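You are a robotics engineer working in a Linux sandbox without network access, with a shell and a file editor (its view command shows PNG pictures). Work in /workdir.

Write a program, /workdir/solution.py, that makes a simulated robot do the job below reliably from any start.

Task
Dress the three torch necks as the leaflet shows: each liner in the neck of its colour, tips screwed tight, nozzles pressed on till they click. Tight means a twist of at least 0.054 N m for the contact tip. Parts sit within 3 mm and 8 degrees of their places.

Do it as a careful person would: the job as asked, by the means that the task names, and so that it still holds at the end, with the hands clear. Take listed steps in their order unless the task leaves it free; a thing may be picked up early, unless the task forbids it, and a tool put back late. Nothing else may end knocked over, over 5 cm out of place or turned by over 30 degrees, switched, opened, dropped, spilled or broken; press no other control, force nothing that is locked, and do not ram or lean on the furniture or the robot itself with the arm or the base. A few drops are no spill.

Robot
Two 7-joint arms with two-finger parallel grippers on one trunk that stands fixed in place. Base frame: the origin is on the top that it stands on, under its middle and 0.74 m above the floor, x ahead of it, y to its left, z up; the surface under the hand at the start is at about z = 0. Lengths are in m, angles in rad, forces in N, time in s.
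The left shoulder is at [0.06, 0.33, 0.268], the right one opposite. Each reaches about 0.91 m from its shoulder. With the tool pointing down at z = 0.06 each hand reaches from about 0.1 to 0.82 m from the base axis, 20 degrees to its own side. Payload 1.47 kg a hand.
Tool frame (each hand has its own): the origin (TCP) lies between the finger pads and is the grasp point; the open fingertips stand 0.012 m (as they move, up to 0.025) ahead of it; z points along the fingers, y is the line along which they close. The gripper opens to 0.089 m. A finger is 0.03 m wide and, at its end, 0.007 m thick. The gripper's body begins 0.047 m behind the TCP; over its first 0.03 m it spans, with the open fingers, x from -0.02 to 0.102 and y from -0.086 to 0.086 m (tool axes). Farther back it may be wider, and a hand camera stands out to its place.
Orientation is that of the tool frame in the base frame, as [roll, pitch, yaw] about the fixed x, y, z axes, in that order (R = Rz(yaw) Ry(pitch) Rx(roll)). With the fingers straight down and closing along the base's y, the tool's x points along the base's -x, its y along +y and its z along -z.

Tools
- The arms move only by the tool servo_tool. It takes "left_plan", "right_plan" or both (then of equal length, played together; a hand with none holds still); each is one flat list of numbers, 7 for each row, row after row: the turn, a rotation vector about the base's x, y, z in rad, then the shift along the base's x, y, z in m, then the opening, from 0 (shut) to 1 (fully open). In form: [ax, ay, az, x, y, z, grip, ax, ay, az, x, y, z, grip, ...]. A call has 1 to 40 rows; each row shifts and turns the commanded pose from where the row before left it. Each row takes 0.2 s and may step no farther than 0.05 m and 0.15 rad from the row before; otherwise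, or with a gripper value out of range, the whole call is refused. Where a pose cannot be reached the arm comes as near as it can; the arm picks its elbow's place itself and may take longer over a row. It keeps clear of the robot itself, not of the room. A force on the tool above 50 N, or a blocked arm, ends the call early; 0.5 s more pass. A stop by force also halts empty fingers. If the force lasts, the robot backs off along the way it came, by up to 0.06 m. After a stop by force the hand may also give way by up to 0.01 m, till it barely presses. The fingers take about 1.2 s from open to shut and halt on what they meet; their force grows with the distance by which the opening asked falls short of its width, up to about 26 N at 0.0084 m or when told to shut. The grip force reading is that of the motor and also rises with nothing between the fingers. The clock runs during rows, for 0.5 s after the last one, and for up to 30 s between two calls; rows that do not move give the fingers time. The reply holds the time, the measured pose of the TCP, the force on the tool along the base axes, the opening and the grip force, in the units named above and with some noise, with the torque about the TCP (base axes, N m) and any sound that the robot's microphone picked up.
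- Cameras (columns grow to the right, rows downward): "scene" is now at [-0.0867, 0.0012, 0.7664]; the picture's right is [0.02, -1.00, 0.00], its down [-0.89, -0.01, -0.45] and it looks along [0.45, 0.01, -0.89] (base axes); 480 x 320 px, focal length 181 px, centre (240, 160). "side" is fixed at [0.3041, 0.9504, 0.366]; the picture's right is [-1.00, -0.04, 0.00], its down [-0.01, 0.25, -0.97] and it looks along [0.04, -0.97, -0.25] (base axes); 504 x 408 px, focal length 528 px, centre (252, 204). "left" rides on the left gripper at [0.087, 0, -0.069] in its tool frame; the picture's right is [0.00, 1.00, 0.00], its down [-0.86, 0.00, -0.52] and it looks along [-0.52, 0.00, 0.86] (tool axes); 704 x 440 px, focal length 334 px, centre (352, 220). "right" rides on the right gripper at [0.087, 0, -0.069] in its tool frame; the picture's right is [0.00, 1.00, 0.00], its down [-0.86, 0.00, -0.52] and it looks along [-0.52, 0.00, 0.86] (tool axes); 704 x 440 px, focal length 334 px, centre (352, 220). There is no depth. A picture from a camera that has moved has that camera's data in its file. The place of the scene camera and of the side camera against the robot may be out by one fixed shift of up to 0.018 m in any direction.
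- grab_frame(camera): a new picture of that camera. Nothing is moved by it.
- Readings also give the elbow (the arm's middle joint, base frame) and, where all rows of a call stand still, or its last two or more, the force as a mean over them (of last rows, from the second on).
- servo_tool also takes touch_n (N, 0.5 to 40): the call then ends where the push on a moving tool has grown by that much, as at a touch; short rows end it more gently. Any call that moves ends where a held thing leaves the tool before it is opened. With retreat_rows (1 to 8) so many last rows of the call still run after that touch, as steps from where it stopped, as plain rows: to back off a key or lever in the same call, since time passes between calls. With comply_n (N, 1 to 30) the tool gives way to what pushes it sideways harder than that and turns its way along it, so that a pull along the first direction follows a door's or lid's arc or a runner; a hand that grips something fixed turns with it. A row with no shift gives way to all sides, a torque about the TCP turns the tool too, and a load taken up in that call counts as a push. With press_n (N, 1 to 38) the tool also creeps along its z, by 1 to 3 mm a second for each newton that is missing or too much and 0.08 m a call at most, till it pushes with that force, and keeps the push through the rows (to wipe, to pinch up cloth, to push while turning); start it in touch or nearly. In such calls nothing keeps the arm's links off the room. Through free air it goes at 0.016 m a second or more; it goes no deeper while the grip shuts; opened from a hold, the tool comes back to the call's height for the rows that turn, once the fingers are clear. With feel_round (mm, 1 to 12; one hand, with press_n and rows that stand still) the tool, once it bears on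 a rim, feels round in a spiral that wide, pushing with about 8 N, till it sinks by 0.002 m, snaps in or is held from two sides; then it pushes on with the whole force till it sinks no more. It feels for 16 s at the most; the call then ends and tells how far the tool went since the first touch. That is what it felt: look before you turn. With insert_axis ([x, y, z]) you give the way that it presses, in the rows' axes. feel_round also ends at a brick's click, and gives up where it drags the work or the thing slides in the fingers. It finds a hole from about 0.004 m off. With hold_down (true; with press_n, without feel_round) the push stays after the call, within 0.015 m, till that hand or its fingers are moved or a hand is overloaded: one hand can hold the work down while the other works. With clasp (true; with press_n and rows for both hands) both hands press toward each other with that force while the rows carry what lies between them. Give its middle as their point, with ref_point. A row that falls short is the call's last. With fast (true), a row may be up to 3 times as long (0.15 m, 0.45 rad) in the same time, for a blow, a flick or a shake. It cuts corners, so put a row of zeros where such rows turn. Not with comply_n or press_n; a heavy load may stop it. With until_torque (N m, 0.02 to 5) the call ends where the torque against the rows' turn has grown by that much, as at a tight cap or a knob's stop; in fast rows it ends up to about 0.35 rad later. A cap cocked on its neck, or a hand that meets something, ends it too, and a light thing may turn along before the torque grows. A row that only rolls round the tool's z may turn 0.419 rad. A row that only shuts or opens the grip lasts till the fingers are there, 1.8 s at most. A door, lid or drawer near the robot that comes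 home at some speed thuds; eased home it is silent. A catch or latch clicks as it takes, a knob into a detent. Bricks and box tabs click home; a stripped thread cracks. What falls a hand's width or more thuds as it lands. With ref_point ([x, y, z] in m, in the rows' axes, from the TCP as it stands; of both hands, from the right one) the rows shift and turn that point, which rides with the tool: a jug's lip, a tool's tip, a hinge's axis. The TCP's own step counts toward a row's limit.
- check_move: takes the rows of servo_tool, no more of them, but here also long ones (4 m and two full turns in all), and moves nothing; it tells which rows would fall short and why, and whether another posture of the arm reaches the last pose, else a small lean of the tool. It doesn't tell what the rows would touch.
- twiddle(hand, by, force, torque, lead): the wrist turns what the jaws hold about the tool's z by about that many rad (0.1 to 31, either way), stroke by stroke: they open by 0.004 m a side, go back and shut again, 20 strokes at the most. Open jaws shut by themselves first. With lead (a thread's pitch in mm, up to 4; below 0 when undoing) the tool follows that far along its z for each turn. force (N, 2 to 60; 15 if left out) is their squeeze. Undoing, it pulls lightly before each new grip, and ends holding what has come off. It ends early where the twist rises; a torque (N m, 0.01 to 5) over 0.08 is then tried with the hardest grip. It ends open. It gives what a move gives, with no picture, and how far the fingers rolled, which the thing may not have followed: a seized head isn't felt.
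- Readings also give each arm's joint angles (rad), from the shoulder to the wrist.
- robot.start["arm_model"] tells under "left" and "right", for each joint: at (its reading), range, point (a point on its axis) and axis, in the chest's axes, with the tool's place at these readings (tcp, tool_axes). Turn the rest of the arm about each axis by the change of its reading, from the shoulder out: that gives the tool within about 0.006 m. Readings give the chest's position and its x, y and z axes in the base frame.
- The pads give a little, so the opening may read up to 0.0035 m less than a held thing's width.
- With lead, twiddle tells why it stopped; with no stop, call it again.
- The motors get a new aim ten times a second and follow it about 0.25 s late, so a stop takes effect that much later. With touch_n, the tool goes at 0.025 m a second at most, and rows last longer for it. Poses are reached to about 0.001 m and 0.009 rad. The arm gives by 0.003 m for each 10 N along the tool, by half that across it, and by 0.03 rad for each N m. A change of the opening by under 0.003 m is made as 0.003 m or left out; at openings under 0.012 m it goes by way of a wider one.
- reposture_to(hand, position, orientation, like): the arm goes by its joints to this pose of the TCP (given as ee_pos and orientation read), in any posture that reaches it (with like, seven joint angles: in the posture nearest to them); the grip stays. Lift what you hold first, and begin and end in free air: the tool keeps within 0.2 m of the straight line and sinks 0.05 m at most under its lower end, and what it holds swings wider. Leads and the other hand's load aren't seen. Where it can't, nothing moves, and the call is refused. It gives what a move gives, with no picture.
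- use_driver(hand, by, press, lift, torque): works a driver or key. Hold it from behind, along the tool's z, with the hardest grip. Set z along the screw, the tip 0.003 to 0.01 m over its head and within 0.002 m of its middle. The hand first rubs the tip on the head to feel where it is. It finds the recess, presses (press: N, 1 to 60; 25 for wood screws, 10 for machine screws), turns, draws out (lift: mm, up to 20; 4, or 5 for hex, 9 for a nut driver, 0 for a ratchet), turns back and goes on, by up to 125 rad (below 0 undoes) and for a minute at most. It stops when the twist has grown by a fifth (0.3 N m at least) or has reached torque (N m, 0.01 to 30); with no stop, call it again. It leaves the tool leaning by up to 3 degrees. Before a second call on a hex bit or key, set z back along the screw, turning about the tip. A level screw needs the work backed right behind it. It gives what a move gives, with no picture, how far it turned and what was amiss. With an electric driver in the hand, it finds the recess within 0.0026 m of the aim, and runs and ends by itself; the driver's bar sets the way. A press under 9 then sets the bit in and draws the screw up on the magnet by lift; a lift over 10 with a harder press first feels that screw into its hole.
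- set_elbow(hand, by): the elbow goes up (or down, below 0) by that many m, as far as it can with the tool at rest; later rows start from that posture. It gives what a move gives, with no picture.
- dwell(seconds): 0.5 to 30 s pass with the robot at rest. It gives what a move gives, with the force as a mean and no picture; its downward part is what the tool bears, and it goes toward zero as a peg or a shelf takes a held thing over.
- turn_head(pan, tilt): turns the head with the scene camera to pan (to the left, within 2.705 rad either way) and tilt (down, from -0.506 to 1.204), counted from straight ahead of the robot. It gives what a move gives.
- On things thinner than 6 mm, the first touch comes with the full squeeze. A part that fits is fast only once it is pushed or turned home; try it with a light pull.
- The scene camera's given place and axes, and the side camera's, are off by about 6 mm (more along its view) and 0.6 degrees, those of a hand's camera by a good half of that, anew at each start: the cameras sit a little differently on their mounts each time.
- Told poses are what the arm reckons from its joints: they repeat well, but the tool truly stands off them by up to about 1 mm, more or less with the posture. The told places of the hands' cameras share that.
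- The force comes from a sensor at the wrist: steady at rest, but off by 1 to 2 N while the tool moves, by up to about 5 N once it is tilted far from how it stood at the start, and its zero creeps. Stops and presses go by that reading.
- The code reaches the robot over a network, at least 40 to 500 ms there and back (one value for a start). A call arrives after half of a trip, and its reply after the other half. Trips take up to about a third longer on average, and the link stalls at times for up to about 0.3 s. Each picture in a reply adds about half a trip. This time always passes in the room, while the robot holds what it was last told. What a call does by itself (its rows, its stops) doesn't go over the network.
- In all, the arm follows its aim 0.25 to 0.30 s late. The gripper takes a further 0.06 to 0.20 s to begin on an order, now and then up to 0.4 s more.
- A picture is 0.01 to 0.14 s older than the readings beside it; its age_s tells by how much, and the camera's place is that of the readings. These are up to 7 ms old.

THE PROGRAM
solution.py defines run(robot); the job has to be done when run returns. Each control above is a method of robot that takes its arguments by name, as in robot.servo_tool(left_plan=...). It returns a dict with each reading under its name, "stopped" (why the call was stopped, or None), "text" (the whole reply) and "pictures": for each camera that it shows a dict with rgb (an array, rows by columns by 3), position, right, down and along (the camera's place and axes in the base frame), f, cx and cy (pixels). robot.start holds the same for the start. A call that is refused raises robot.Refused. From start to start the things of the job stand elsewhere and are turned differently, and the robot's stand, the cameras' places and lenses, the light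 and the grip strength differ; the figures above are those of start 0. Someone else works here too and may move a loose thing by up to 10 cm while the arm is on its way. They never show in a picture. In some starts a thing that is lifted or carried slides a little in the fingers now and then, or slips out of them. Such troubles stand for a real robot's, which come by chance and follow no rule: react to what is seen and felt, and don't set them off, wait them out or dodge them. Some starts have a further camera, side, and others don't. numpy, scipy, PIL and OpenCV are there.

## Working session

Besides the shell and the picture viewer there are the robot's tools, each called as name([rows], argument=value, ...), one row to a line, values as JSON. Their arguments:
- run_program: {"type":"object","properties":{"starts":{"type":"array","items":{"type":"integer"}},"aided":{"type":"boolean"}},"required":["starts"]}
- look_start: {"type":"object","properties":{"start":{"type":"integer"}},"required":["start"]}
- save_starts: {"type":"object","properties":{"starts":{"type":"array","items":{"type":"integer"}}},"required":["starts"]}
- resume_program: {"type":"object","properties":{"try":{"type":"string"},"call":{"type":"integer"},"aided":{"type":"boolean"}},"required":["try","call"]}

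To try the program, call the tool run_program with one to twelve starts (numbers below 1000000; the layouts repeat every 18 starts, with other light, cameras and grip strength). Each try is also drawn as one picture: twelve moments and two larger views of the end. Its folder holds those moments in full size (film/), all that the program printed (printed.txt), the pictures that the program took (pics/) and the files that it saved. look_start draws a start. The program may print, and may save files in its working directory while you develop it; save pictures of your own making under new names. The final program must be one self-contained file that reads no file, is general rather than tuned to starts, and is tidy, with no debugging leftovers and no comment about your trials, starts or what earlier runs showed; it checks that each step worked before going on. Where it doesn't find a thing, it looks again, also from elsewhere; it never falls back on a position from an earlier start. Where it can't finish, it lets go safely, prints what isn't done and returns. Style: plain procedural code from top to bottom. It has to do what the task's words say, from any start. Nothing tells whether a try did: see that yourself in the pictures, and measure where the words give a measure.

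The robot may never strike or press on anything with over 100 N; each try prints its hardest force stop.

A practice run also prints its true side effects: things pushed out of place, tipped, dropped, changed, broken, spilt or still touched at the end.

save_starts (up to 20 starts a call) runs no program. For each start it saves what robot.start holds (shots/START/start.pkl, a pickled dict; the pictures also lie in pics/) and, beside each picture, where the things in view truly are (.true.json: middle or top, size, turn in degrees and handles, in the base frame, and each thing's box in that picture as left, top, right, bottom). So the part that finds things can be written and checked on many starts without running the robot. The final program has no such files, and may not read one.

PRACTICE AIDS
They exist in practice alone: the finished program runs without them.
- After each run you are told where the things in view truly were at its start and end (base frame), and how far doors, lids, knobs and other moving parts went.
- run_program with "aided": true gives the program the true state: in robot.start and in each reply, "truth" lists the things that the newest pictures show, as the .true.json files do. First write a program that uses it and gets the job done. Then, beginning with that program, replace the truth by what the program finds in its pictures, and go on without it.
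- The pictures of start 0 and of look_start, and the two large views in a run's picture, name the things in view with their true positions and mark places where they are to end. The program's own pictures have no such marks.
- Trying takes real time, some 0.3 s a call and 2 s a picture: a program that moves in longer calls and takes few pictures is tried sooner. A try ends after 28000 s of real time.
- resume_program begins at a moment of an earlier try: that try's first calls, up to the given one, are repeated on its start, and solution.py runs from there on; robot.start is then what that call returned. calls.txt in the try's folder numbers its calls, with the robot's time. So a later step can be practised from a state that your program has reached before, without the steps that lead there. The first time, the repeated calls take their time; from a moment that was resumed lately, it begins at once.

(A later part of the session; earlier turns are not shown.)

View /workdir/v/a.png

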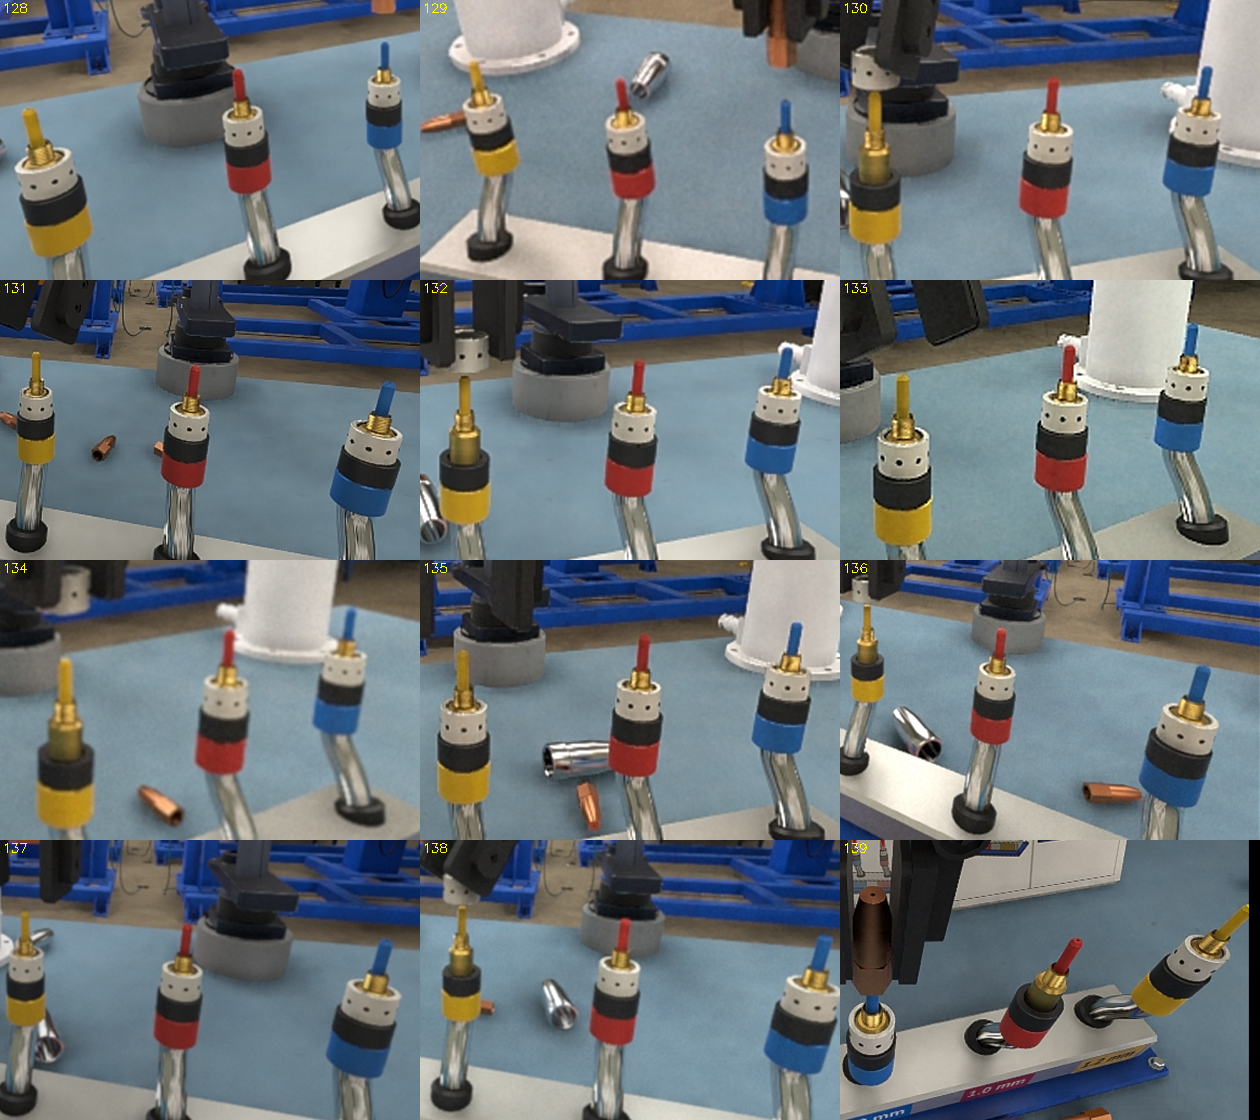

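run_program(starts=[139,140,141,142,143,144,145,146,147,148,149,150])

```text
start 139: the program ran to its end; ended at 1438 s after 808 calls; force stops 0; side effects: none; picture: runs/044_start139/film.png
truly, at the start (base frame, m): blue wire liner middle [0.355, 0.2, 0.029], turned -90.0 degrees; insulator ring middle [0.422, 0.161, 0.006], turned -129.0 degrees; gas diffuser middle [0.09, 0.004, 0.007], turned 157.0 degrees; red wire liner middle [0.355, 0.15, 0.029], turned -90.0 degrees; insulator ring middle [0.536, 0.247, 0.006], turned 33.0 degrees; gas diffuser middle [0.329, 0.379, 0.007], turned 10.0 degrees; yellow wire liner middle [0.355, 0.25, 0.029], turned -90.0 degrees; insulator ring middle [0.146, 0.029, 0.006], turned -73.0 degrees; gas diffuser middle [0.228, 0.104, 0.007], turned -4.0 degrees; contact tip middle [0.166, -0.075, 0.006], turned -20.0 degrees; plated nozzle middle [0.252, -0.029, 0.013], turned -91.0 degrees; contact tip middle [0.249, -0.099, 0.006], turned 88.0 degrees; plated nozzle middle [0.414, -0.451, 0.013], turned 40.0 degrees; contact tip middle [0.062, -0.146, 0.006], turned 30.0 degrees; plated nozzle middle [0.196, -0.16, 0.013], turned -10.0 degrees; leaflet middle [0.577, -0.089, 0.133], turned -90.0 degrees
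truly, at the end (base frame, m): blue wire liner middle [0.29, 0.035, 0.117], turned 97.0 degrees; insulator ring middle [0.291, 0.035, 0.098], turned -165.0 degrees; gas diffuser middle [0.291, -0.135, 0.111], turned -55.0 degrees; red wire liner middle [0.29, -0.05, 0.117], turned -90.0 degrees; insulator ring middle [0.29, -0.135, 0.098], turned -7.0 degrees; gas diffuser middle [0.29, -0.05, 0.111], turned 153.0 degrees; yellow wire liner middle [0.29, -0.135, 0.117], turned -141.0 degrees; insulator ring middle [0.29, -0.05, 0.098], turned -57.0 degrees; gas diffuser middle [0.29, 0.035, 0.111], turned -175.0 degrees; contact tip middle [0.29, 0.035, 0.137], turned -85.0 degrees; plated nozzle middle [0.29, -0.135, 0.131], turned -125.0 degrees; contact tip middle [0.29, -0.05, 0.137], turned -35.0 degrees; plated nozzle middle [0.291, -0.05, 0.131], turned 97.0 degrees; contact tip middle [0.29, -0.135, 0.137], turned 19.0 degrees; plated nozzle middle [0.289, 0.036, 0.131], turned -105.0 degrees
the right arm didn't keep to its way; trying again
the tip left the fingers; trying again
All three necks are dressed.

start 140: the program ran to its end; ended at 1394 s after 735 calls; force stops 0; side effects: none; picture: runs/044_start140/film.png
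truly, at the start (base frame, m): blue wire liner middle [0.355, 0.2, 0.029], turned -90.0 degrees; insulator ring middle [0.389, -0.184, 0.006], turned -63.0 degrees; gas diffuser middle [0.067, 0.128, 0.007], turned 63.0 degrees; red wire liner middle [0.355, 0.15, 0.029], turned -90.0 degrees; insulator ring middle [0.395, -0.128, 0.006], turned -123.0 degrees; gas diffuser middle [0.14, 0.063, 0.007], turned 136.0 degrees; yellow wire liner middle [0.355, 0.25, 0.029], turned -90.0 degrees; insulator ring middle [0.209, 0.233, 0.006], turned 178.0 degrees; gas diffuser middle [0.221, 0.276, 0.007], turned 67.0 degrees; contact tip middle [0.257, 0.144, 0.006], turned 53.0 degrees; plated nozzle middle [0.161, -0.016, 0.013], turned 127.0 degrees; contact tip middle [0.38, -0.259, 0.006], turned -180.0 degrees; plated nozzle middle [0.368, -0.065, 0.013], turned -81.0 degrees; contact tip middle [0.321, -0.285, 0.006], turned 99.0 degrees; plated nozzle middle [0.414, -0.405, 0.013], turned -178.0 degrees; leaflet middle [0.569, -0.001, 0.133], turned -100.0 degrees
truly, at the end (base frame, m): blue wire liner middle [0.29, 0.035, 0.117], turned 101.0 degrees; insulator ring middle [0.29, -0.05, 0.098], turned -57.0 degrees; gas diffuser middle [0.29, -0.05, 0.111], turned 25.0 degrees; red wire liner middle [0.29, -0.05, 0.117], turned -102.0 degrees; insulator ring middle [0.29, 0.035, 0.098], turned 7.0 degrees; gas diffuser middle [0.29, 0.035, 0.111], turned 142.0 degrees; yellow wire liner middle [0.29, -0.135, 0.117], turned -142.0 degrees; insulator ring middle [0.29, -0.135, 0.098], turned -80.0 degrees; gas diffuser middle [0.29, -0.135, 0.111], turned -121.0 degrees; contact tip middle [0.29, 0.035, 0.137], turned -89.0 degrees; plated nozzle middle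 [0.29, 0.035, 0.131], turned 101.0 degrees; contact tip middle [0.29, -0.05, 0.137], turned 102.0 degrees; plated nozzle middle [0.29, -0.135, 0.131], turned 89.0 degrees; contact tip middle [0.29, -0.135, 0.137], turned -88.0 degrees; plated nozzle middle [0.289, -0.05, 0.131], turned 100.0 degrees
All three necks are dressed.

start 141: the program ran to its end; ended at 1458 s after 784 calls; force stops 0; side effects: none; picture: runs/044_start141/film.png
truly, at the start (base frame, m): blue wire liner middle [0.405, 0.1, 0.029], turned -90.0 degrees; insulator ring middle [0.095, 0.123, 0.006], turned -145.0 degrees; gas diffuser middle [0.213, -0.137, 0.007], turned 89.0 degrees; red wire liner middle [0.405, 0.05, 0.029], turned -90.0 degrees; insulator ring middle [0.341, 0.051, 0.006], turned -69.0 degrees; gas diffuser middle [0.443, -0.139, 0.007], turned -109.0 degrees; yellow wire liner middle [0.405, 0.15, 0.029], turned -90.0 degrees; insulator ring middle [0.264, -0.155, 0.006], turned 50.0 degrees; gas diffuser middle [0.352, 0.201, 0.007], turned -155.0 degrees; contact tip middle [0.181, -0.241, 0.006], turned 168.0 degrees; plated nozzle middle [0.259, -0.406, 0.013], turned 16.0 degrees; contact tip middle [0.194, -0.188, 0.006], turned 33.0 degrees; plated nozzle middle [0.156, -0.108, 0.013], turned 50.0 degrees; contact tip middle [0.329, -0.355, 0.006], turned 17.0 degrees; plated nozzle middle [0.403, -0.519, 0.013], turned 0.0 degrees; leaflet middle [0.617, -0.212, 0.133], turned -99.0 degrees
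truly, at the end (base frame, m): blue wire liner middle [0.34, -0.065, 0.117], turned 128.0 degrees; insulator ring middle [0.34, -0.149, 0.098], turned -21.0 degrees; gas diffuser middle [0.34, -0.065, 0.111], turned -7.0 degrees; red wire liner middle [0.34, -0.15, 0.117], turned -107.0 degrees; insulator ring middle [0.34, -0.065, 0.098], turned -73.0 degrees; gas diffuser middle [0.34, -0.15, 0.111], turned 63.0 degrees; yellow wire liner middle [0.34, -0.235, 0.117], turned -125.0 degrees; insulator ring middle [0.34, -0.234, 0.098], turned 27.0 degrees; gas diffuser middle [0.34, -0.235, 0.111], turned 52.0 degrees; contact tip middle [0.34, -0.235, 0.137], turned 59.0 degrees; plated nozzle middle [0.34, -0.235, 0.131], turned -95.0 degrees; contact tip middle [0.34, -0.15, 0.137], turned 83.0 degrees; plated nozzle middle [0.34, -0.064, 0.132], turned 76.0 degrees; contact tip middle [0.34, -0.065, 0.137], turned 100.0 degrees; plated nozzle middle [0.34, -0.15, 0.131], turned 97.0 degrees
the fingers missed the diffuser; trying again
All three necks are dressed.

start 142: the program ran to its end; ended at 1368 s after 745 calls; force stops 0; side effects: none; picture: runs/044_start142/film.png
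truly, at the start (base frame, m): blue wire liner middle [0.405, 0.3, 0.029], turned -90.0 degrees; insulator ring middle [0.448, 0.096, 0.006], turned -17.0 degrees; gas diffuser middle [0.451, -0.04, 0.007], turned 136.0 degrees; red wire liner middle [0.405, 0.25, 0.029], turned -90.0 degrees; insulator ring middle [0.21, 0.054, 0.006], turned 165.0 degrees; gas diffuser middle [0.395, 0.473, 0.007], turned -123.0 degrees; yellow wire liner middle [0.405, 0.35, 0.029], turned -90.0 degrees; insulator ring middle [0.348, 0.273, 0.006], turned -52.0 degrees; gas diffuser middle [0.129, 0.222, 0.007], turned -42.0 degrees; contact tip middle [0.283, -0.05, 0.006], turned 32.0 degrees; plated nozzle middle [0.192, -0.017, 0.013], turned -32.0 degrees; contact tip middle [0.42, -0.189, 0.006], turned 98.0 degrees; plated nozzle middle [0.18, -0.271, 0.013], turned -130.0 degrees; contact tip middle [0.412, -0.286, 0.006], turned -115.0 degrees; plated nozzle middle [0.324, -0.147, 0.013], turned -6.0 degrees; leaflet middle [0.633, 0.027, 0.133], turned -92.0 degrees
truly, at the end (base frame, m): insulator ring middle [0.34, 0.05, 0.098], turned -147.0 degrees; gas diffuser middle [0.34, 0.05, 0.111], turned -43.0 degrees; insulator ring middle [0.339, 0.135, 0.098], turned -141.0 degrees; gas diffuser middle [0.34, 0.135, 0.111], turned 171.0 degrees; insulator ring middle [0.341, -0.035, 0.098], turned 122.0 degrees; gas diffuser middle [0.34, -0.035, 0.111], turned -175.0 degrees; contact tip middle [0.34, -0.035, 0.137], turned -57.0 degrees; plated nozzle middle [0.34, 0.05, 0.131], turned -103.0 degrees; contact tip middle [0.34, 0.05, 0.137], turned 105.0 degrees; plated nozzle middle [0.34, -0.035, 0.131], turned -93.0 degrees; contact tip middle [0.34, 0.135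, 0.137], turned 105.0 degrees; plated nozzle middle [0.341, 0.136, 0.131], turned 97.0 degrees
the fingers missed the ring; trying again
All three necks are dressed.

start 143: the program ran to its end; ended at 1613 s after 835 calls; force stops 0; side effects: none; picture: runs/044_start143/film.png
truly, at the start (base frame, m): blue wire liner middle [0.405, 0.1, 0.029], turned -90.0 degrees; insulator ring middle [0.173, -0.159, 0.006], turned 128.0 degrees; gas diffuser middle [0.164, -0.241, 0.007], turned -92.0 degrees; red wire liner middle [0.405, 0.05, 0.029], turned -90.0 degrees; insulator ring middle [0.341, 0.085, 0.006], turned -53.0 degrees; gas diffuser middle [0.398, 0.26, 0.007], turned 0.0 degrees; yellow wire liner middle [0.405, 0.15, 0.029], turned -90.0 degrees; insulator ring middle [0.339, 0.133, 0.006], turned 121.0 degrees; gas diffuser middle [0.179, -0.203, 0.007], turned 168.0 degrees; contact tip middle [0.263, -0.092, 0.006], turned 123.0 degrees; plated nozzle middle [0.216, -0.389, 0.013], turned -17.0 degrees; contact tip middle [0.25, -0.514, 0.006], turned -45.0 degrees; plated nozzle middle [0.458, -0.058, 0.013], turned 134.0 degrees; contact tip middle [0.467, -0.384, 0.006], turned 26.0 degrees; plated nozzle middle [0.443, -0.303, 0.013], turned 93.0 degrees; leaflet middle [0.615, -0.119, 0.133], turned -93.0 degrees
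truly, at the end (base frame, m): blue wire liner middle [0.34, -0.065, 0.117], turned 129.0 degrees; insulator ring middle [0.34, -0.235, 0.098], turned 49.0 degrees; gas diffuser middle [0.34, -0.235, 0.111], turned 19.0 degrees; red wire liner middle [0.34, -0.15, 0.117], turned -106.0 degrees; insulator ring middle [0.341, -0.065, 0.098], turned -121.0 degrees; gas diffuser middle [0.34, -0.065, 0.111], turned -42.0 degrees; yellow wire liner middle [0.34, -0.235, 0.117], turned -125.0 degrees; insulator ring middle [0.34, -0.15, 0.098], turned 101.0 degrees; gas diffuser middle [0.34, -0.15, 0.111], turned -66.0 degrees; contact tip middle [0.34, -0.065, 0.137], turned 90.0 degrees; plated nozzle middle [0.34, -0.235, 0.131], turned 92.0 degrees; contact tip middle [0.34, -0.235, 0.137], turned 100.0 degrees; plated nozzle middle [0.34, -0.065, 0.131], turned 100.0 degrees; contact tip middle [0.34, -0.15, 0.137], turned -89.0 degrees; plated nozzle middle [0.34, -0.15, 0.131], turned 42.0 degrees
the nozzle left the fingers; trying again
the nozzle isn't to be seen on the blue neck
All three necks are dressed.

start 144: the program ran to its end; ended at 1469 s after 758 calls; force stops 0; side effects: none; picture: runs/044_start144/film.png
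truly, at the start (base frame, m): blue wire liner middle [0.405, 0.3, 0.029], turned -90.0 degrees; insulator ring middle [0.471, -0.028, 0.006], turned 171.0 degrees; gas diffuser middle [0.512, 0.34, 0.007], turned 4.0 degrees; red wire liner middle [0.405, 0.25, 0.029], turned -90.0 degrees; insulator ring middle [0.235, 0.213, 0.006], turned 19.0 degrees; gas diffuser middle [0.465, 0.307, 0.007], turned 158.0 degrees; yellow wire liner middle [0.405, 0.35, 0.029], turned -90.0 degrees; insulator ring middle [0.254, 0.375, 0.006], turned 44.0 degrees; gas diffuser middle [0.474, 0.145, 0.007], turned 175.0 degrees; contact tip middle [0.183, 0.0, 0.006], turned -104.0 degrees; plated nozzle middle [0.361, -0.248, 0.013], turned 172.0 degrees; contact tip middle [0.261, -0.163, 0.006], turned 114.0 degrees; plated nozzle middle [0.109, -0.22, 0.013], turned -59.0 degrees; contact tip middle [0.18, -0.356, 0.006], turned -160.0 degrees; plated nozzle middle [0.293, 0.012, 0.013], turned 71.0 degrees; leaflet middle [0.614, 0.065, 0.133], turned -87.0 degrees
truly, at the end (base frame, m): insulator ring middle [0.341, 0.136, 0.098], turned 167.0 degrees; gas diffuser middle [0.339, -0.035, 0.111], turned -64.0 degrees; red wire liner middle [0.339, 0.05, 0.117], turned -112.0 degrees; insulator ring middle [0.34, -0.035, 0.098], turned 175.0 degrees; gas diffuser middle [0.34, 0.135, 0.111], turned -44.0 degrees; insulator ring middle [0.34, 0.05, 0.098], turned -143.0 degrees; gas diffuser middle [0.34, 0.05, 0.111], turned 153.0 degrees; contact tip middle [0.34, 0.05, 0.137], turned 98.0 degrees; plated nozzle middle [0.339, 0.134, 0.131], turned 95.0 degrees; contact tip middle [0.34, 0.135, 0.137], turned -95.0 degrees; plated nozzle middle [0.34, 0.05, 0.131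], turned 80.0 degrees; contact tip middle [0.34, -0.035, 0.137], turned 104.0 degrees; plated nozzle middle [0.34, -0.036, 0.131], turned 120.0 degrees
the fingers missed the ring; trying again
All three necks are dressed.

start 145: the program ran to its end; ended at 1501 s after 776 calls; force stops 0; side effects: none; picture: runs/044_start145/film.png
truly, at the start (base frame, m): blue wire liner middle [0.305, 0.15, 0.029], turned -90.0 degrees; insulator ring middle [0.399, 0.249, 0.006], turned -96.0 degrees; gas diffuser middle [0.128, 0.197, 0.007], turned -66.0 degrees; red wire liner middle [0.305, 0.1, 0.029], turned -90.0 degrees; insulator ring middle [0.253, 0.199, 0.006], turned 57.0 degrees; gas diffuser middle [0.321, -0.117, 0.007], turned -143.0 degrees; yellow wire liner middle [0.305, 0.2, 0.029], turned -90.0 degrees; insulator ring middle [0.035, -0.106, 0.006], turned 149.0 degrees; gas diffuser middle [0.138, -0.031, 0.007], turned 3.0 degrees; contact tip middle [0.332, -0.397, 0.006], turned 102.0 degrees; plated nozzle middle [0.227, -0.305, 0.013], turned -169.0 degrees; contact tip middle [0.32, -0.311, 0.006], turned 142.0 degrees; plated nozzle middle [0.354, -0.224, 0.013], turned -179.0 degrees; contact tip middle [0.237, -0.36, 0.006], turned -123.0 degrees; plated nozzle middle [0.152, -0.303, 0.013], turned -91.0 degrees; leaflet middle [0.478, -0.127, 0.133], turned -86.0 degrees
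truly, at the end (base frame, m): blue wire liner middle [0.239, -0.015, 0.117], turned 129.0 degrees; insulator ring middle [0.241, -0.015, 0.098], turned -118.0 degrees; gas diffuser middle [0.24, -0.1, 0.111], turned 106.0 degrees; red wire liner middle [0.24, -0.1, 0.117], turned -102.0 degrees; insulator ring middle [0.24, -0.1, 0.098], turned -144.0 degrees; gas diffuser middle [0.24, -0.185, 0.111], turned -150.0 degrees; yellow wire liner middle [0.24, -0.185, 0.117], turned -156.0 degrees; insulator ring middle [0.24, -0.185, 0.098], turned -11.0 degrees; gas diffuser middle [0.24, -0.015, 0.111], turned -19.0 degrees; contact tip middle [0.24, -0.1, 0.137], turned 105.0 degrees; plated nozzle middle [0.24, -0.1, 0.131], turned -149.0 degrees; contact tip middle [0.24, -0.015, 0.137], turned 102.0 degrees; plated nozzle middle [0.24, -0.015, 0.131], turned 110.0 degrees; contact tip middle [0.24, -0.185, 0.137], turned -90.0 degrees; plated nozzle middle [0.24, -0.185, 0.132], turned 79.0 degrees
the left arm didn't keep to its way; trying again
All three necks are dressed.

start 146: the program ran to its end; ended at 1548 s after 732 calls; force stops 0; side effects: none; picture: runs/044_start146/film.png
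truly, at the start (base frame, m): blue wire liner middle [0.305, 0.25, 0.029], turned -90.0 degrees; insulator ring middle [0.093, 0.011, 0.006], turned -86.0 degrees; gas diffuser middle [0.054, 0.214, 0.007], turned 115.0 degrees; red wire liner middle [0.305, 0.2, 0.029], turned -90.0 degrees; insulator ring middle [0.115, 0.198, 0.006], turned -164.0 degrees; gas diffuser middle [0.261, 0.204, 0.007], turned 71.0 degrees; yellow wire liner middle [0.305, 0.3, 0.029], turned -90.0 degrees; insulator ring middle [0.257, 0.38, 0.006], turned -71.0 degrees; contact tip middle [0.407, -0.164, 0.006], turned -5.0 degrees; plated nozzle middle [0.002, -0.183, 0.013], turned -40.0 degrees; contact tip middle [0.159, -0.106, 0.006], turned -57.0 degrees; plated nozzle middle [0.339, 0.094, 0.013], turned 133.0 degrees; contact tip middle [0.445, -0.255, 0.006], turned -50.0 degrees; plated nozzle middle [0.237, -0.223, 0.013], turned -34.0 degrees; leaflet middle [0.518, 0.104, 0.133], turned -99.0 degrees
truly, at the end (base frame, m): insulator ring middle [0.24, -0.085, 0.098], turned 99.0 degrees; gas diffuser middle [0.24, -0.085, 0.111], turned -14.0 degrees; red wire liner middle [0.24, 0.0, 0.117], turned -79.0 degrees; insulator ring middle [0.24, 0.085, 0.098], turned 51.0 degrees; gas diffuser middle [0.24, 0.085, 0.111], turned -117.0 degrees; insulator ring middle [0.24, 0.0, 0.098], turned 100.0 degrees; contact tip middle [0.24, 0.0, 0.137], turned 86.0 degrees; plated nozzle middle [0.24, -0.084, 0.131], turned -101.0 degrees; contact tip middle [0.24, 0.085, 0.137], turned 81.0 degrees; plated nozzle middle [0.24, 0.084, 0.131], turned -96.0 degrees; contact tip middle [0.24, -0.085, 0.137], turned 103.0 degrees; plated nozzle middle [0.24, 0.0, 0.131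], turned -83.0 degrees
the right arm didn't keep to its way; trying again
All three necks are dressed.

start 147: the program ran to its end; ended at 1551 s after 826 calls; force stops 0; side effects: none; picture: runs/044_start147/film.png
truly, at the start (base frame, m): blue wire liner middle [0.405, 0.2, 0.029], turned -90.0 degrees; insulator ring middle [0.341, 0.164, 0.006], turned -113.0 degrees; gas diffuser middle [0.152, 0.36, 0.007], turned 75.0 degrees; red wire liner middle [0.405, 0.15, 0.029], turned -90.0 degrees; insulator ring middle [0.222, -0.077, 0.006], turned 162.0 degrees; gas diffuser middle [0.195, 0.007, 0.007], turned -133.0 degrees; yellow wire liner middle [0.405, 0.25, 0.029], turned -90.0 degrees; insulator ring middle [0.348, 0.299, 0.006], turned 113.0 degrees; gas diffuser middle [0.173, 0.305, 0.007], turned 117.0 degrees; contact tip middle [0.439, 0.027, 0.006], turned 2.0 degrees; plated nozzle middle [0.106, -0.158, 0.013], turned 6.0 degrees; contact tip middle [0.214, -0.293, 0.006], turned -45.0 degrees; plated nozzle middle [0.457, -0.128, 0.013], turned 109.0 degrees; contact tip middle [0.242, -0.16, 0.006], turned -170.0 degrees; plated nozzle middle [0.426, -0.245, 0.013], turned -23.0 degrees; leaflet middle [0.622, -0.076, 0.133], turned -81.0 degrees
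truly, at the end (base frame, m): blue wire liner middle [0.34, 0.035, 0.117], turned -173.0 degrees; insulator ring middle [0.34, -0.05, 0.098], turned -132.0 degrees; gas diffuser middle [0.34, -0.135, 0.111], turned -130.0 degrees; red wire liner middle [0.34, -0.05, 0.117], turned -105.0 degrees; insulator ring middle [0.34, 0.035, 0.098], turned 180.0 degrees; gas diffuser middle [0.34, 0.035, 0.111], turned -112.0 degrees; yellow wire liner middle [0.34, -0.135, 0.117], turned -142.0 degrees; insulator ring middle [0.34, -0.135, 0.098], turned 62.0 degrees; gas diffuser middle [0.34, -0.05, 0.111], turned -41.0 degrees; contact tip middle [0.34, -0.05, 0.137], turned -73.0 degrees; plated nozzle middle [0.34, -0.134, 0.131], turned 73.0 degrees; contact tip middle [0.34, -0.135, 0.137], turned 80.0 degrees; plated nozzle middle [0.34, -0.051, 0.132], turned -85.0 degrees; contact tip middle [0.34, 0.035, 0.137], turned 94.0 degrees; plated nozzle middle [0.341, 0.035, 0.131], turned -89.0 degrees
the tip isn't as it was seen before; trying again
All three necks are dressed.

start 148: the program ran to its end; ended at 1441 s after 770 calls; force stops 0; side effects: none; picture: runs/044_start148/film.png
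truly, at the start (base frame, m): blue wire liner middle [0.305, 0.25, 0.029], turned -90.0 degrees; insulator ring middle [0.243, 0.178, 0.006], turned -11.0 degrees; gas diffuser middle [0.329, 0.065, 0.007], turned 32.0 degrees; red wire liner middle [0.305, 0.2, 0.029], turned -90.0 degrees; insulator ring middle [0.097, 0.07, 0.006], turned -75.0 degrees; gas diffuser middle [0.101, 0.202, 0.007], turned -28.0 degrees; yellow wire liner middle [0.305, 0.3, 0.029], turned -90.0 degrees; insulator ring middle [0.174, 0.055, 0.006], turned -98.0 degrees; gas diffuser middle [0.244, 0.224, 0.007], turned 72.0 degrees; contact tip middle [0.185, -0.212, 0.006], turned -167.0 degrees; plated nozzle middle [0.393, -0.383, 0.013], turned 155.0 degrees; contact tip middle [0.369, -0.208, 0.006], turned 164.0 degrees; plated nozzle middle [0.249, -0.319, 0.013], turned 27.0 degrees; contact tip middle [0.342, 0.013, 0.006], turned -43.0 degrees; plated nozzle middle [0.087, -0.074, 0.013], turned 174.0 degrees; leaflet middle [0.525, -0.084, 0.133], turned -93.0 degrees
truly, at the end (base frame, m): blue wire liner middle [0.24, 0.086, 0.117], turned -36.0 degrees; insulator ring middle [0.241, 0.085, 0.098], turned 93.0 degrees; gas diffuser middle [0.24, 0.085, 0.111], turned -144.0 degrees; red wire liner middle [0.24, 0.0, 0.117], turned -78.0 degrees; insulator ring middle [0.24, -0.085, 0.098], turned -86.0 degrees; gas diffuser middle [0.24, -0.085, 0.111], turned 160.0 degrees; yellow wire liner middle [0.24, -0.085, 0.117], turned 37.0 degrees; insulator ring middle [0.24, 0.0, 0.098], turned -89.0 degrees; gas diffuser middle [0.24, 0.0, 0.111], turned -143.0 degrees; contact tip middle [0.24, 0.085, 0.137], turned -118.0 degrees; plated nozzle middle [0.24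, 0.0, 0.131], turned 97.0 degrees; contact tip middle [0.24, 0.0, 0.137], turned -100.0 degrees; plated nozzle middle [0.24, -0.085, 0.131], turned 88.0 degrees; contact tip middle [0.24, -0.085, 0.137], turned -102.0 degrees; plated nozzle middle [0.24, 0.085, 0.131], turned -100.0 degrees
the fingers missed the tip; trying again
All three necks are dressed.

start 149: the program ran to its end; ended at 1601 s after 784 calls; force stops 0; side effects: none; picture: runs/044_start149/film.png
truly, at the start (base frame, m): blue wire liner middle [0.405, 0.2, 0.029], turned -90.0 degrees; insulator ring middle [0.238, 0.081, 0.006], turned -75.0 degrees; gas diffuser middle [0.441, -0.072, 0.007], turned 140.0 degrees; red wire liner middle [0.405, 0.15, 0.029], turned -90.0 degrees; insulator ring middle [0.242, 0.194, 0.006], turned 43.0 degrees; gas diffuser middle [0.146, 0.017, 0.007], turned -83.0 degrees; yellow wire liner middle [0.405, 0.25, 0.029], turned -90.0 degrees; insulator ring middle [0.091, 0.102, 0.006], turned -151.0 degrees; gas diffuser middle [0.2, 0.305, 0.007], turned -90.0 degrees; contact tip middle [0.203, -0.038, 0.006], turned 50.0 degrees; plated nozzle middle [0.201, -0.443, 0.013], turned 41.0 degrees; contact tip middle [0.175, -0.204, 0.006], turned -122.0 degrees; plated nozzle middle [0.249, -0.249, 0.013], turned -125.0 degrees; contact tip middle [0.201, -0.101, 0.006], turned 162.0 degrees; plated nozzle middle [0.339, -0.303, 0.013], turned 70.0 degrees; leaflet middle [0.591, 0.025, 0.133], turned -92.0 degrees
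truly, at the end (base frame, m): insulator ring middle [0.34, 0.034, 0.098], turned 82.0 degrees; gas diffuser middle [0.34, -0.05, 0.111], turned 176.0 degrees; red wire liner middle [0.34, -0.05, 0.117], turned -110.0 degrees; insulator ring middle [0.34, -0.05, 0.098], turned 17.0 degrees; gas diffuser middle [0.34, 0.035, 0.111], turned -121.0 degrees; insulator ring middle [0.34, -0.135, 0.098], turned -163.0 degrees; gas diffuser middle [0.34, -0.135, 0.111], turned 80.0 degrees; contact tip middle [0.34, 0.035, 0.137], turned 79.0 degrees; plated nozzle middle [0.34, -0.135, 0.131], turned -93.0 degrees; contact tip middle [0.34, -0.135, 0.137], turned 85.0 degrees; plated nozzle middle [0.34, -0.049, 0.131], turned 78.0 degrees; contact tip middle [0.34, -0.05, 0.137], turned 94.0 degrees; plated nozzle middle [0.34, 0.036, 0.131], turned -77.0 degrees
All three necks are dressed.

start 150: the program ran to its end; ended at 1676 s after 764 calls; force stops 0; side effects: none; picture: runs/044_start150/film.png
truly, at the start (base frame, m): blue wire liner middle [0.355, 0.15, 0.029], turned -90.0 degrees; insulator ring middle [0.468, 0.062, 0.006], turned -154.0 degrees; gas diffuser middle [0.111, -0.095, 0.007], turned 91.0 degrees; red wire liner middle [0.355, 0.1, 0.029], turned -90.0 degrees; insulator ring middle [0.172, 0.021, 0.006], turned -93.0 degrees; gas diffuser middle [0.185, -0.142, 0.007], turned 151.0 degrees; yellow wire liner middle [0.355, 0.2, 0.029], turned -90.0 degrees; insulator ring middle [0.453, 0.206, 0.006], turned 178.0 degrees; gas diffuser middle [0.414, 0.004, 0.007], turned -90.0 degrees; contact tip middle [0.221, -0.374, 0.006], turned -16.0 degrees; plated nozzle middle [0.399, -0.282, 0.013], turned -158.0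 degrees; contact tip middle [0.401, -0.101, 0.006], turned -30.0 degrees; plated nozzle middle [0.183, -0.184, 0.013], turned 1.0 degrees; contact tip middle [0.421, -0.382, 0.006], turned 141.0 degrees; plated nozzle middle [0.114, -0.411, 0.013], turned -161.0 degrees; leaflet middle [0.571, -0.199, 0.133], turned -90.0 degrees
truly, at the end (base frame, m): insulator ring middle [0.291, -0.015, 0.098], turned -164.0 degrees; gas diffuser middle [0.29, -0.015, 0.111], turned 83.0 degrees; red wire liner middle [0.29, -0.1, 0.117], turned -108.0 degrees; insulator ring middle [0.29, -0.185, 0.098], turned -73.0 degrees; gas diffuser middle [0.29, -0.1, 0.111], turned 70.0 degrees; yellow wire liner middle [0.29, -0.185, 0.117], turned -126.0 degrees; insulator ring middle [0.29, -0.1, 0.098], turned 138.0 degrees; gas diffuser middle [0.29, -0.185, 0.111], turned -7.0 degrees; contact tip middle [0.29, -0.185, 0.137], turned 95.0 degrees; plated nozzle middle [0.289, -0.101, 0.131], turned -91.0 degrees; contact tip middle [0.29, -0.015, 0.137], turned 104.0 degrees; plated nozzle middle [0.29, -0.015, 0.131], turned -99.0 degrees; contact tip middle [0.29, -0.1, 0.137], turned 106.0 degrees; plated nozzle middle [0.29, -0.185, 0.131], turned 132.0 degrees
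the fingers missed the diffuser; trying again
the fingers missed the tip; trying again
the tip isn't as it was seen before; trying again
All three necks are dressed.
```

```bash
cd /workdir && cp solution.py dev/solution_044.py; OMP_NUM_THREADS=1 python3 dev/proof.py 044; grep -n -B32 -A12 "keep to its way" src/60_motion.py
```

```text
279-        wanted = np.minimum(0.025, (end_gaps + 0.03 * np.abs(path[:, None] - [begin, goal])[..., :6].max(-1)).min(1))
280-        return 1 + (gaps(path) - wanted) / np.maximum(wanted, 4 * MM)
281-
282-    end_gaps = gaps(np.array([begin, goal]))
283-    lifts = [(raised(arm, begin, height), raised(arm, goal, height)) for height in (0.14, 0.19, 0.24, 0.3, 0.37)]
284-    tucks = [(np.r_[begin[0], job["park"][hand][1:6], begin[6]], np.r_[goal[0], job["park"][hand][1:6], goal[6]])]
285-    routes, shares = [[begin, goal]], []
286-    for first, last in lifts + tucks:
287-        routes += [[begin, first, goal], [begin, last, goal], [begin, first, last, goal]]
288-    for route in routes:
289-        shares.append(room(np.vstack([steps_between(a, b) for a, b in zip(route, route[1:])])).min())
290-        if shares[-1] > 0.9:
291-            break
292-    return routes[np.argmax(shares)] if max(shares) > 0.5 else grown_route(arm, begin, goal, room, job["random"])
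293-
294-
295-def stops_between(a, b):
296-    """Postures to stop in; closer ones where the wrist is about straight, as long steps go astray there."""
297-    straight = min(a[5], b[5]) < 0.3 and max(a[5], b[5]) > -0.3
298-    count = np.abs(b - a).max() / 0.3 if straight else np.abs(b - a)[:6].max() / 0.9
299-    return list(np.linspace(a, b, int(count) + 2)[1:])
300-
301-
302-def follow_route(job, hand, route, target=None):
303-    """Take the arm through these postures; `target` is the tool's exact pose in the last."""
304-    arm, job["goal"][hand] = job["arms"][hand], route[-1]
305-    stops = [stop for a, b in zip(route, route[1:]) if norm(b - a) > 0.01 for stop in stops_between(a, b)]
306-
307-    def keep_to(joints):
308-        found, meant = arm_balls(arm, [joints_of(job, hand), joints])[:, arm["links"] > 2]
309-        if job["reading"]["stopped"] or norm(found - meant).max() > 0.1:
310-            job["aim"][hand] = tool_pose(job, hand)
311:            raise Trouble(f"the {hand} arm didn't keep to its way")
312-
313-    for count, joints in enumerate(stops or route[-1:], 1):
314-        T = target if target is not None and count >= len(stops) else tool_poses(arm, joints)[0]
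315-        before, job["aim"][hand] = dict(job["aim"]), T
316-        try:
317-            call(job, "reposture_to", hand=hand, position=T[:3, 3].tolist(), like=joints.tolist(),
318-                 orientation=Rotation.from_matrix(T[:3, :3]).as_euler("xyz").tolist())
319-        except Refusal:
320-            job["aim"] = before
321-            for step in np.linspace(joints_of(job, hand), joints, 4)[1:-1]:
322-                move(job, hand, tool_poses(arm, step)[0], 0.03)
323-                keep_to(step)
```

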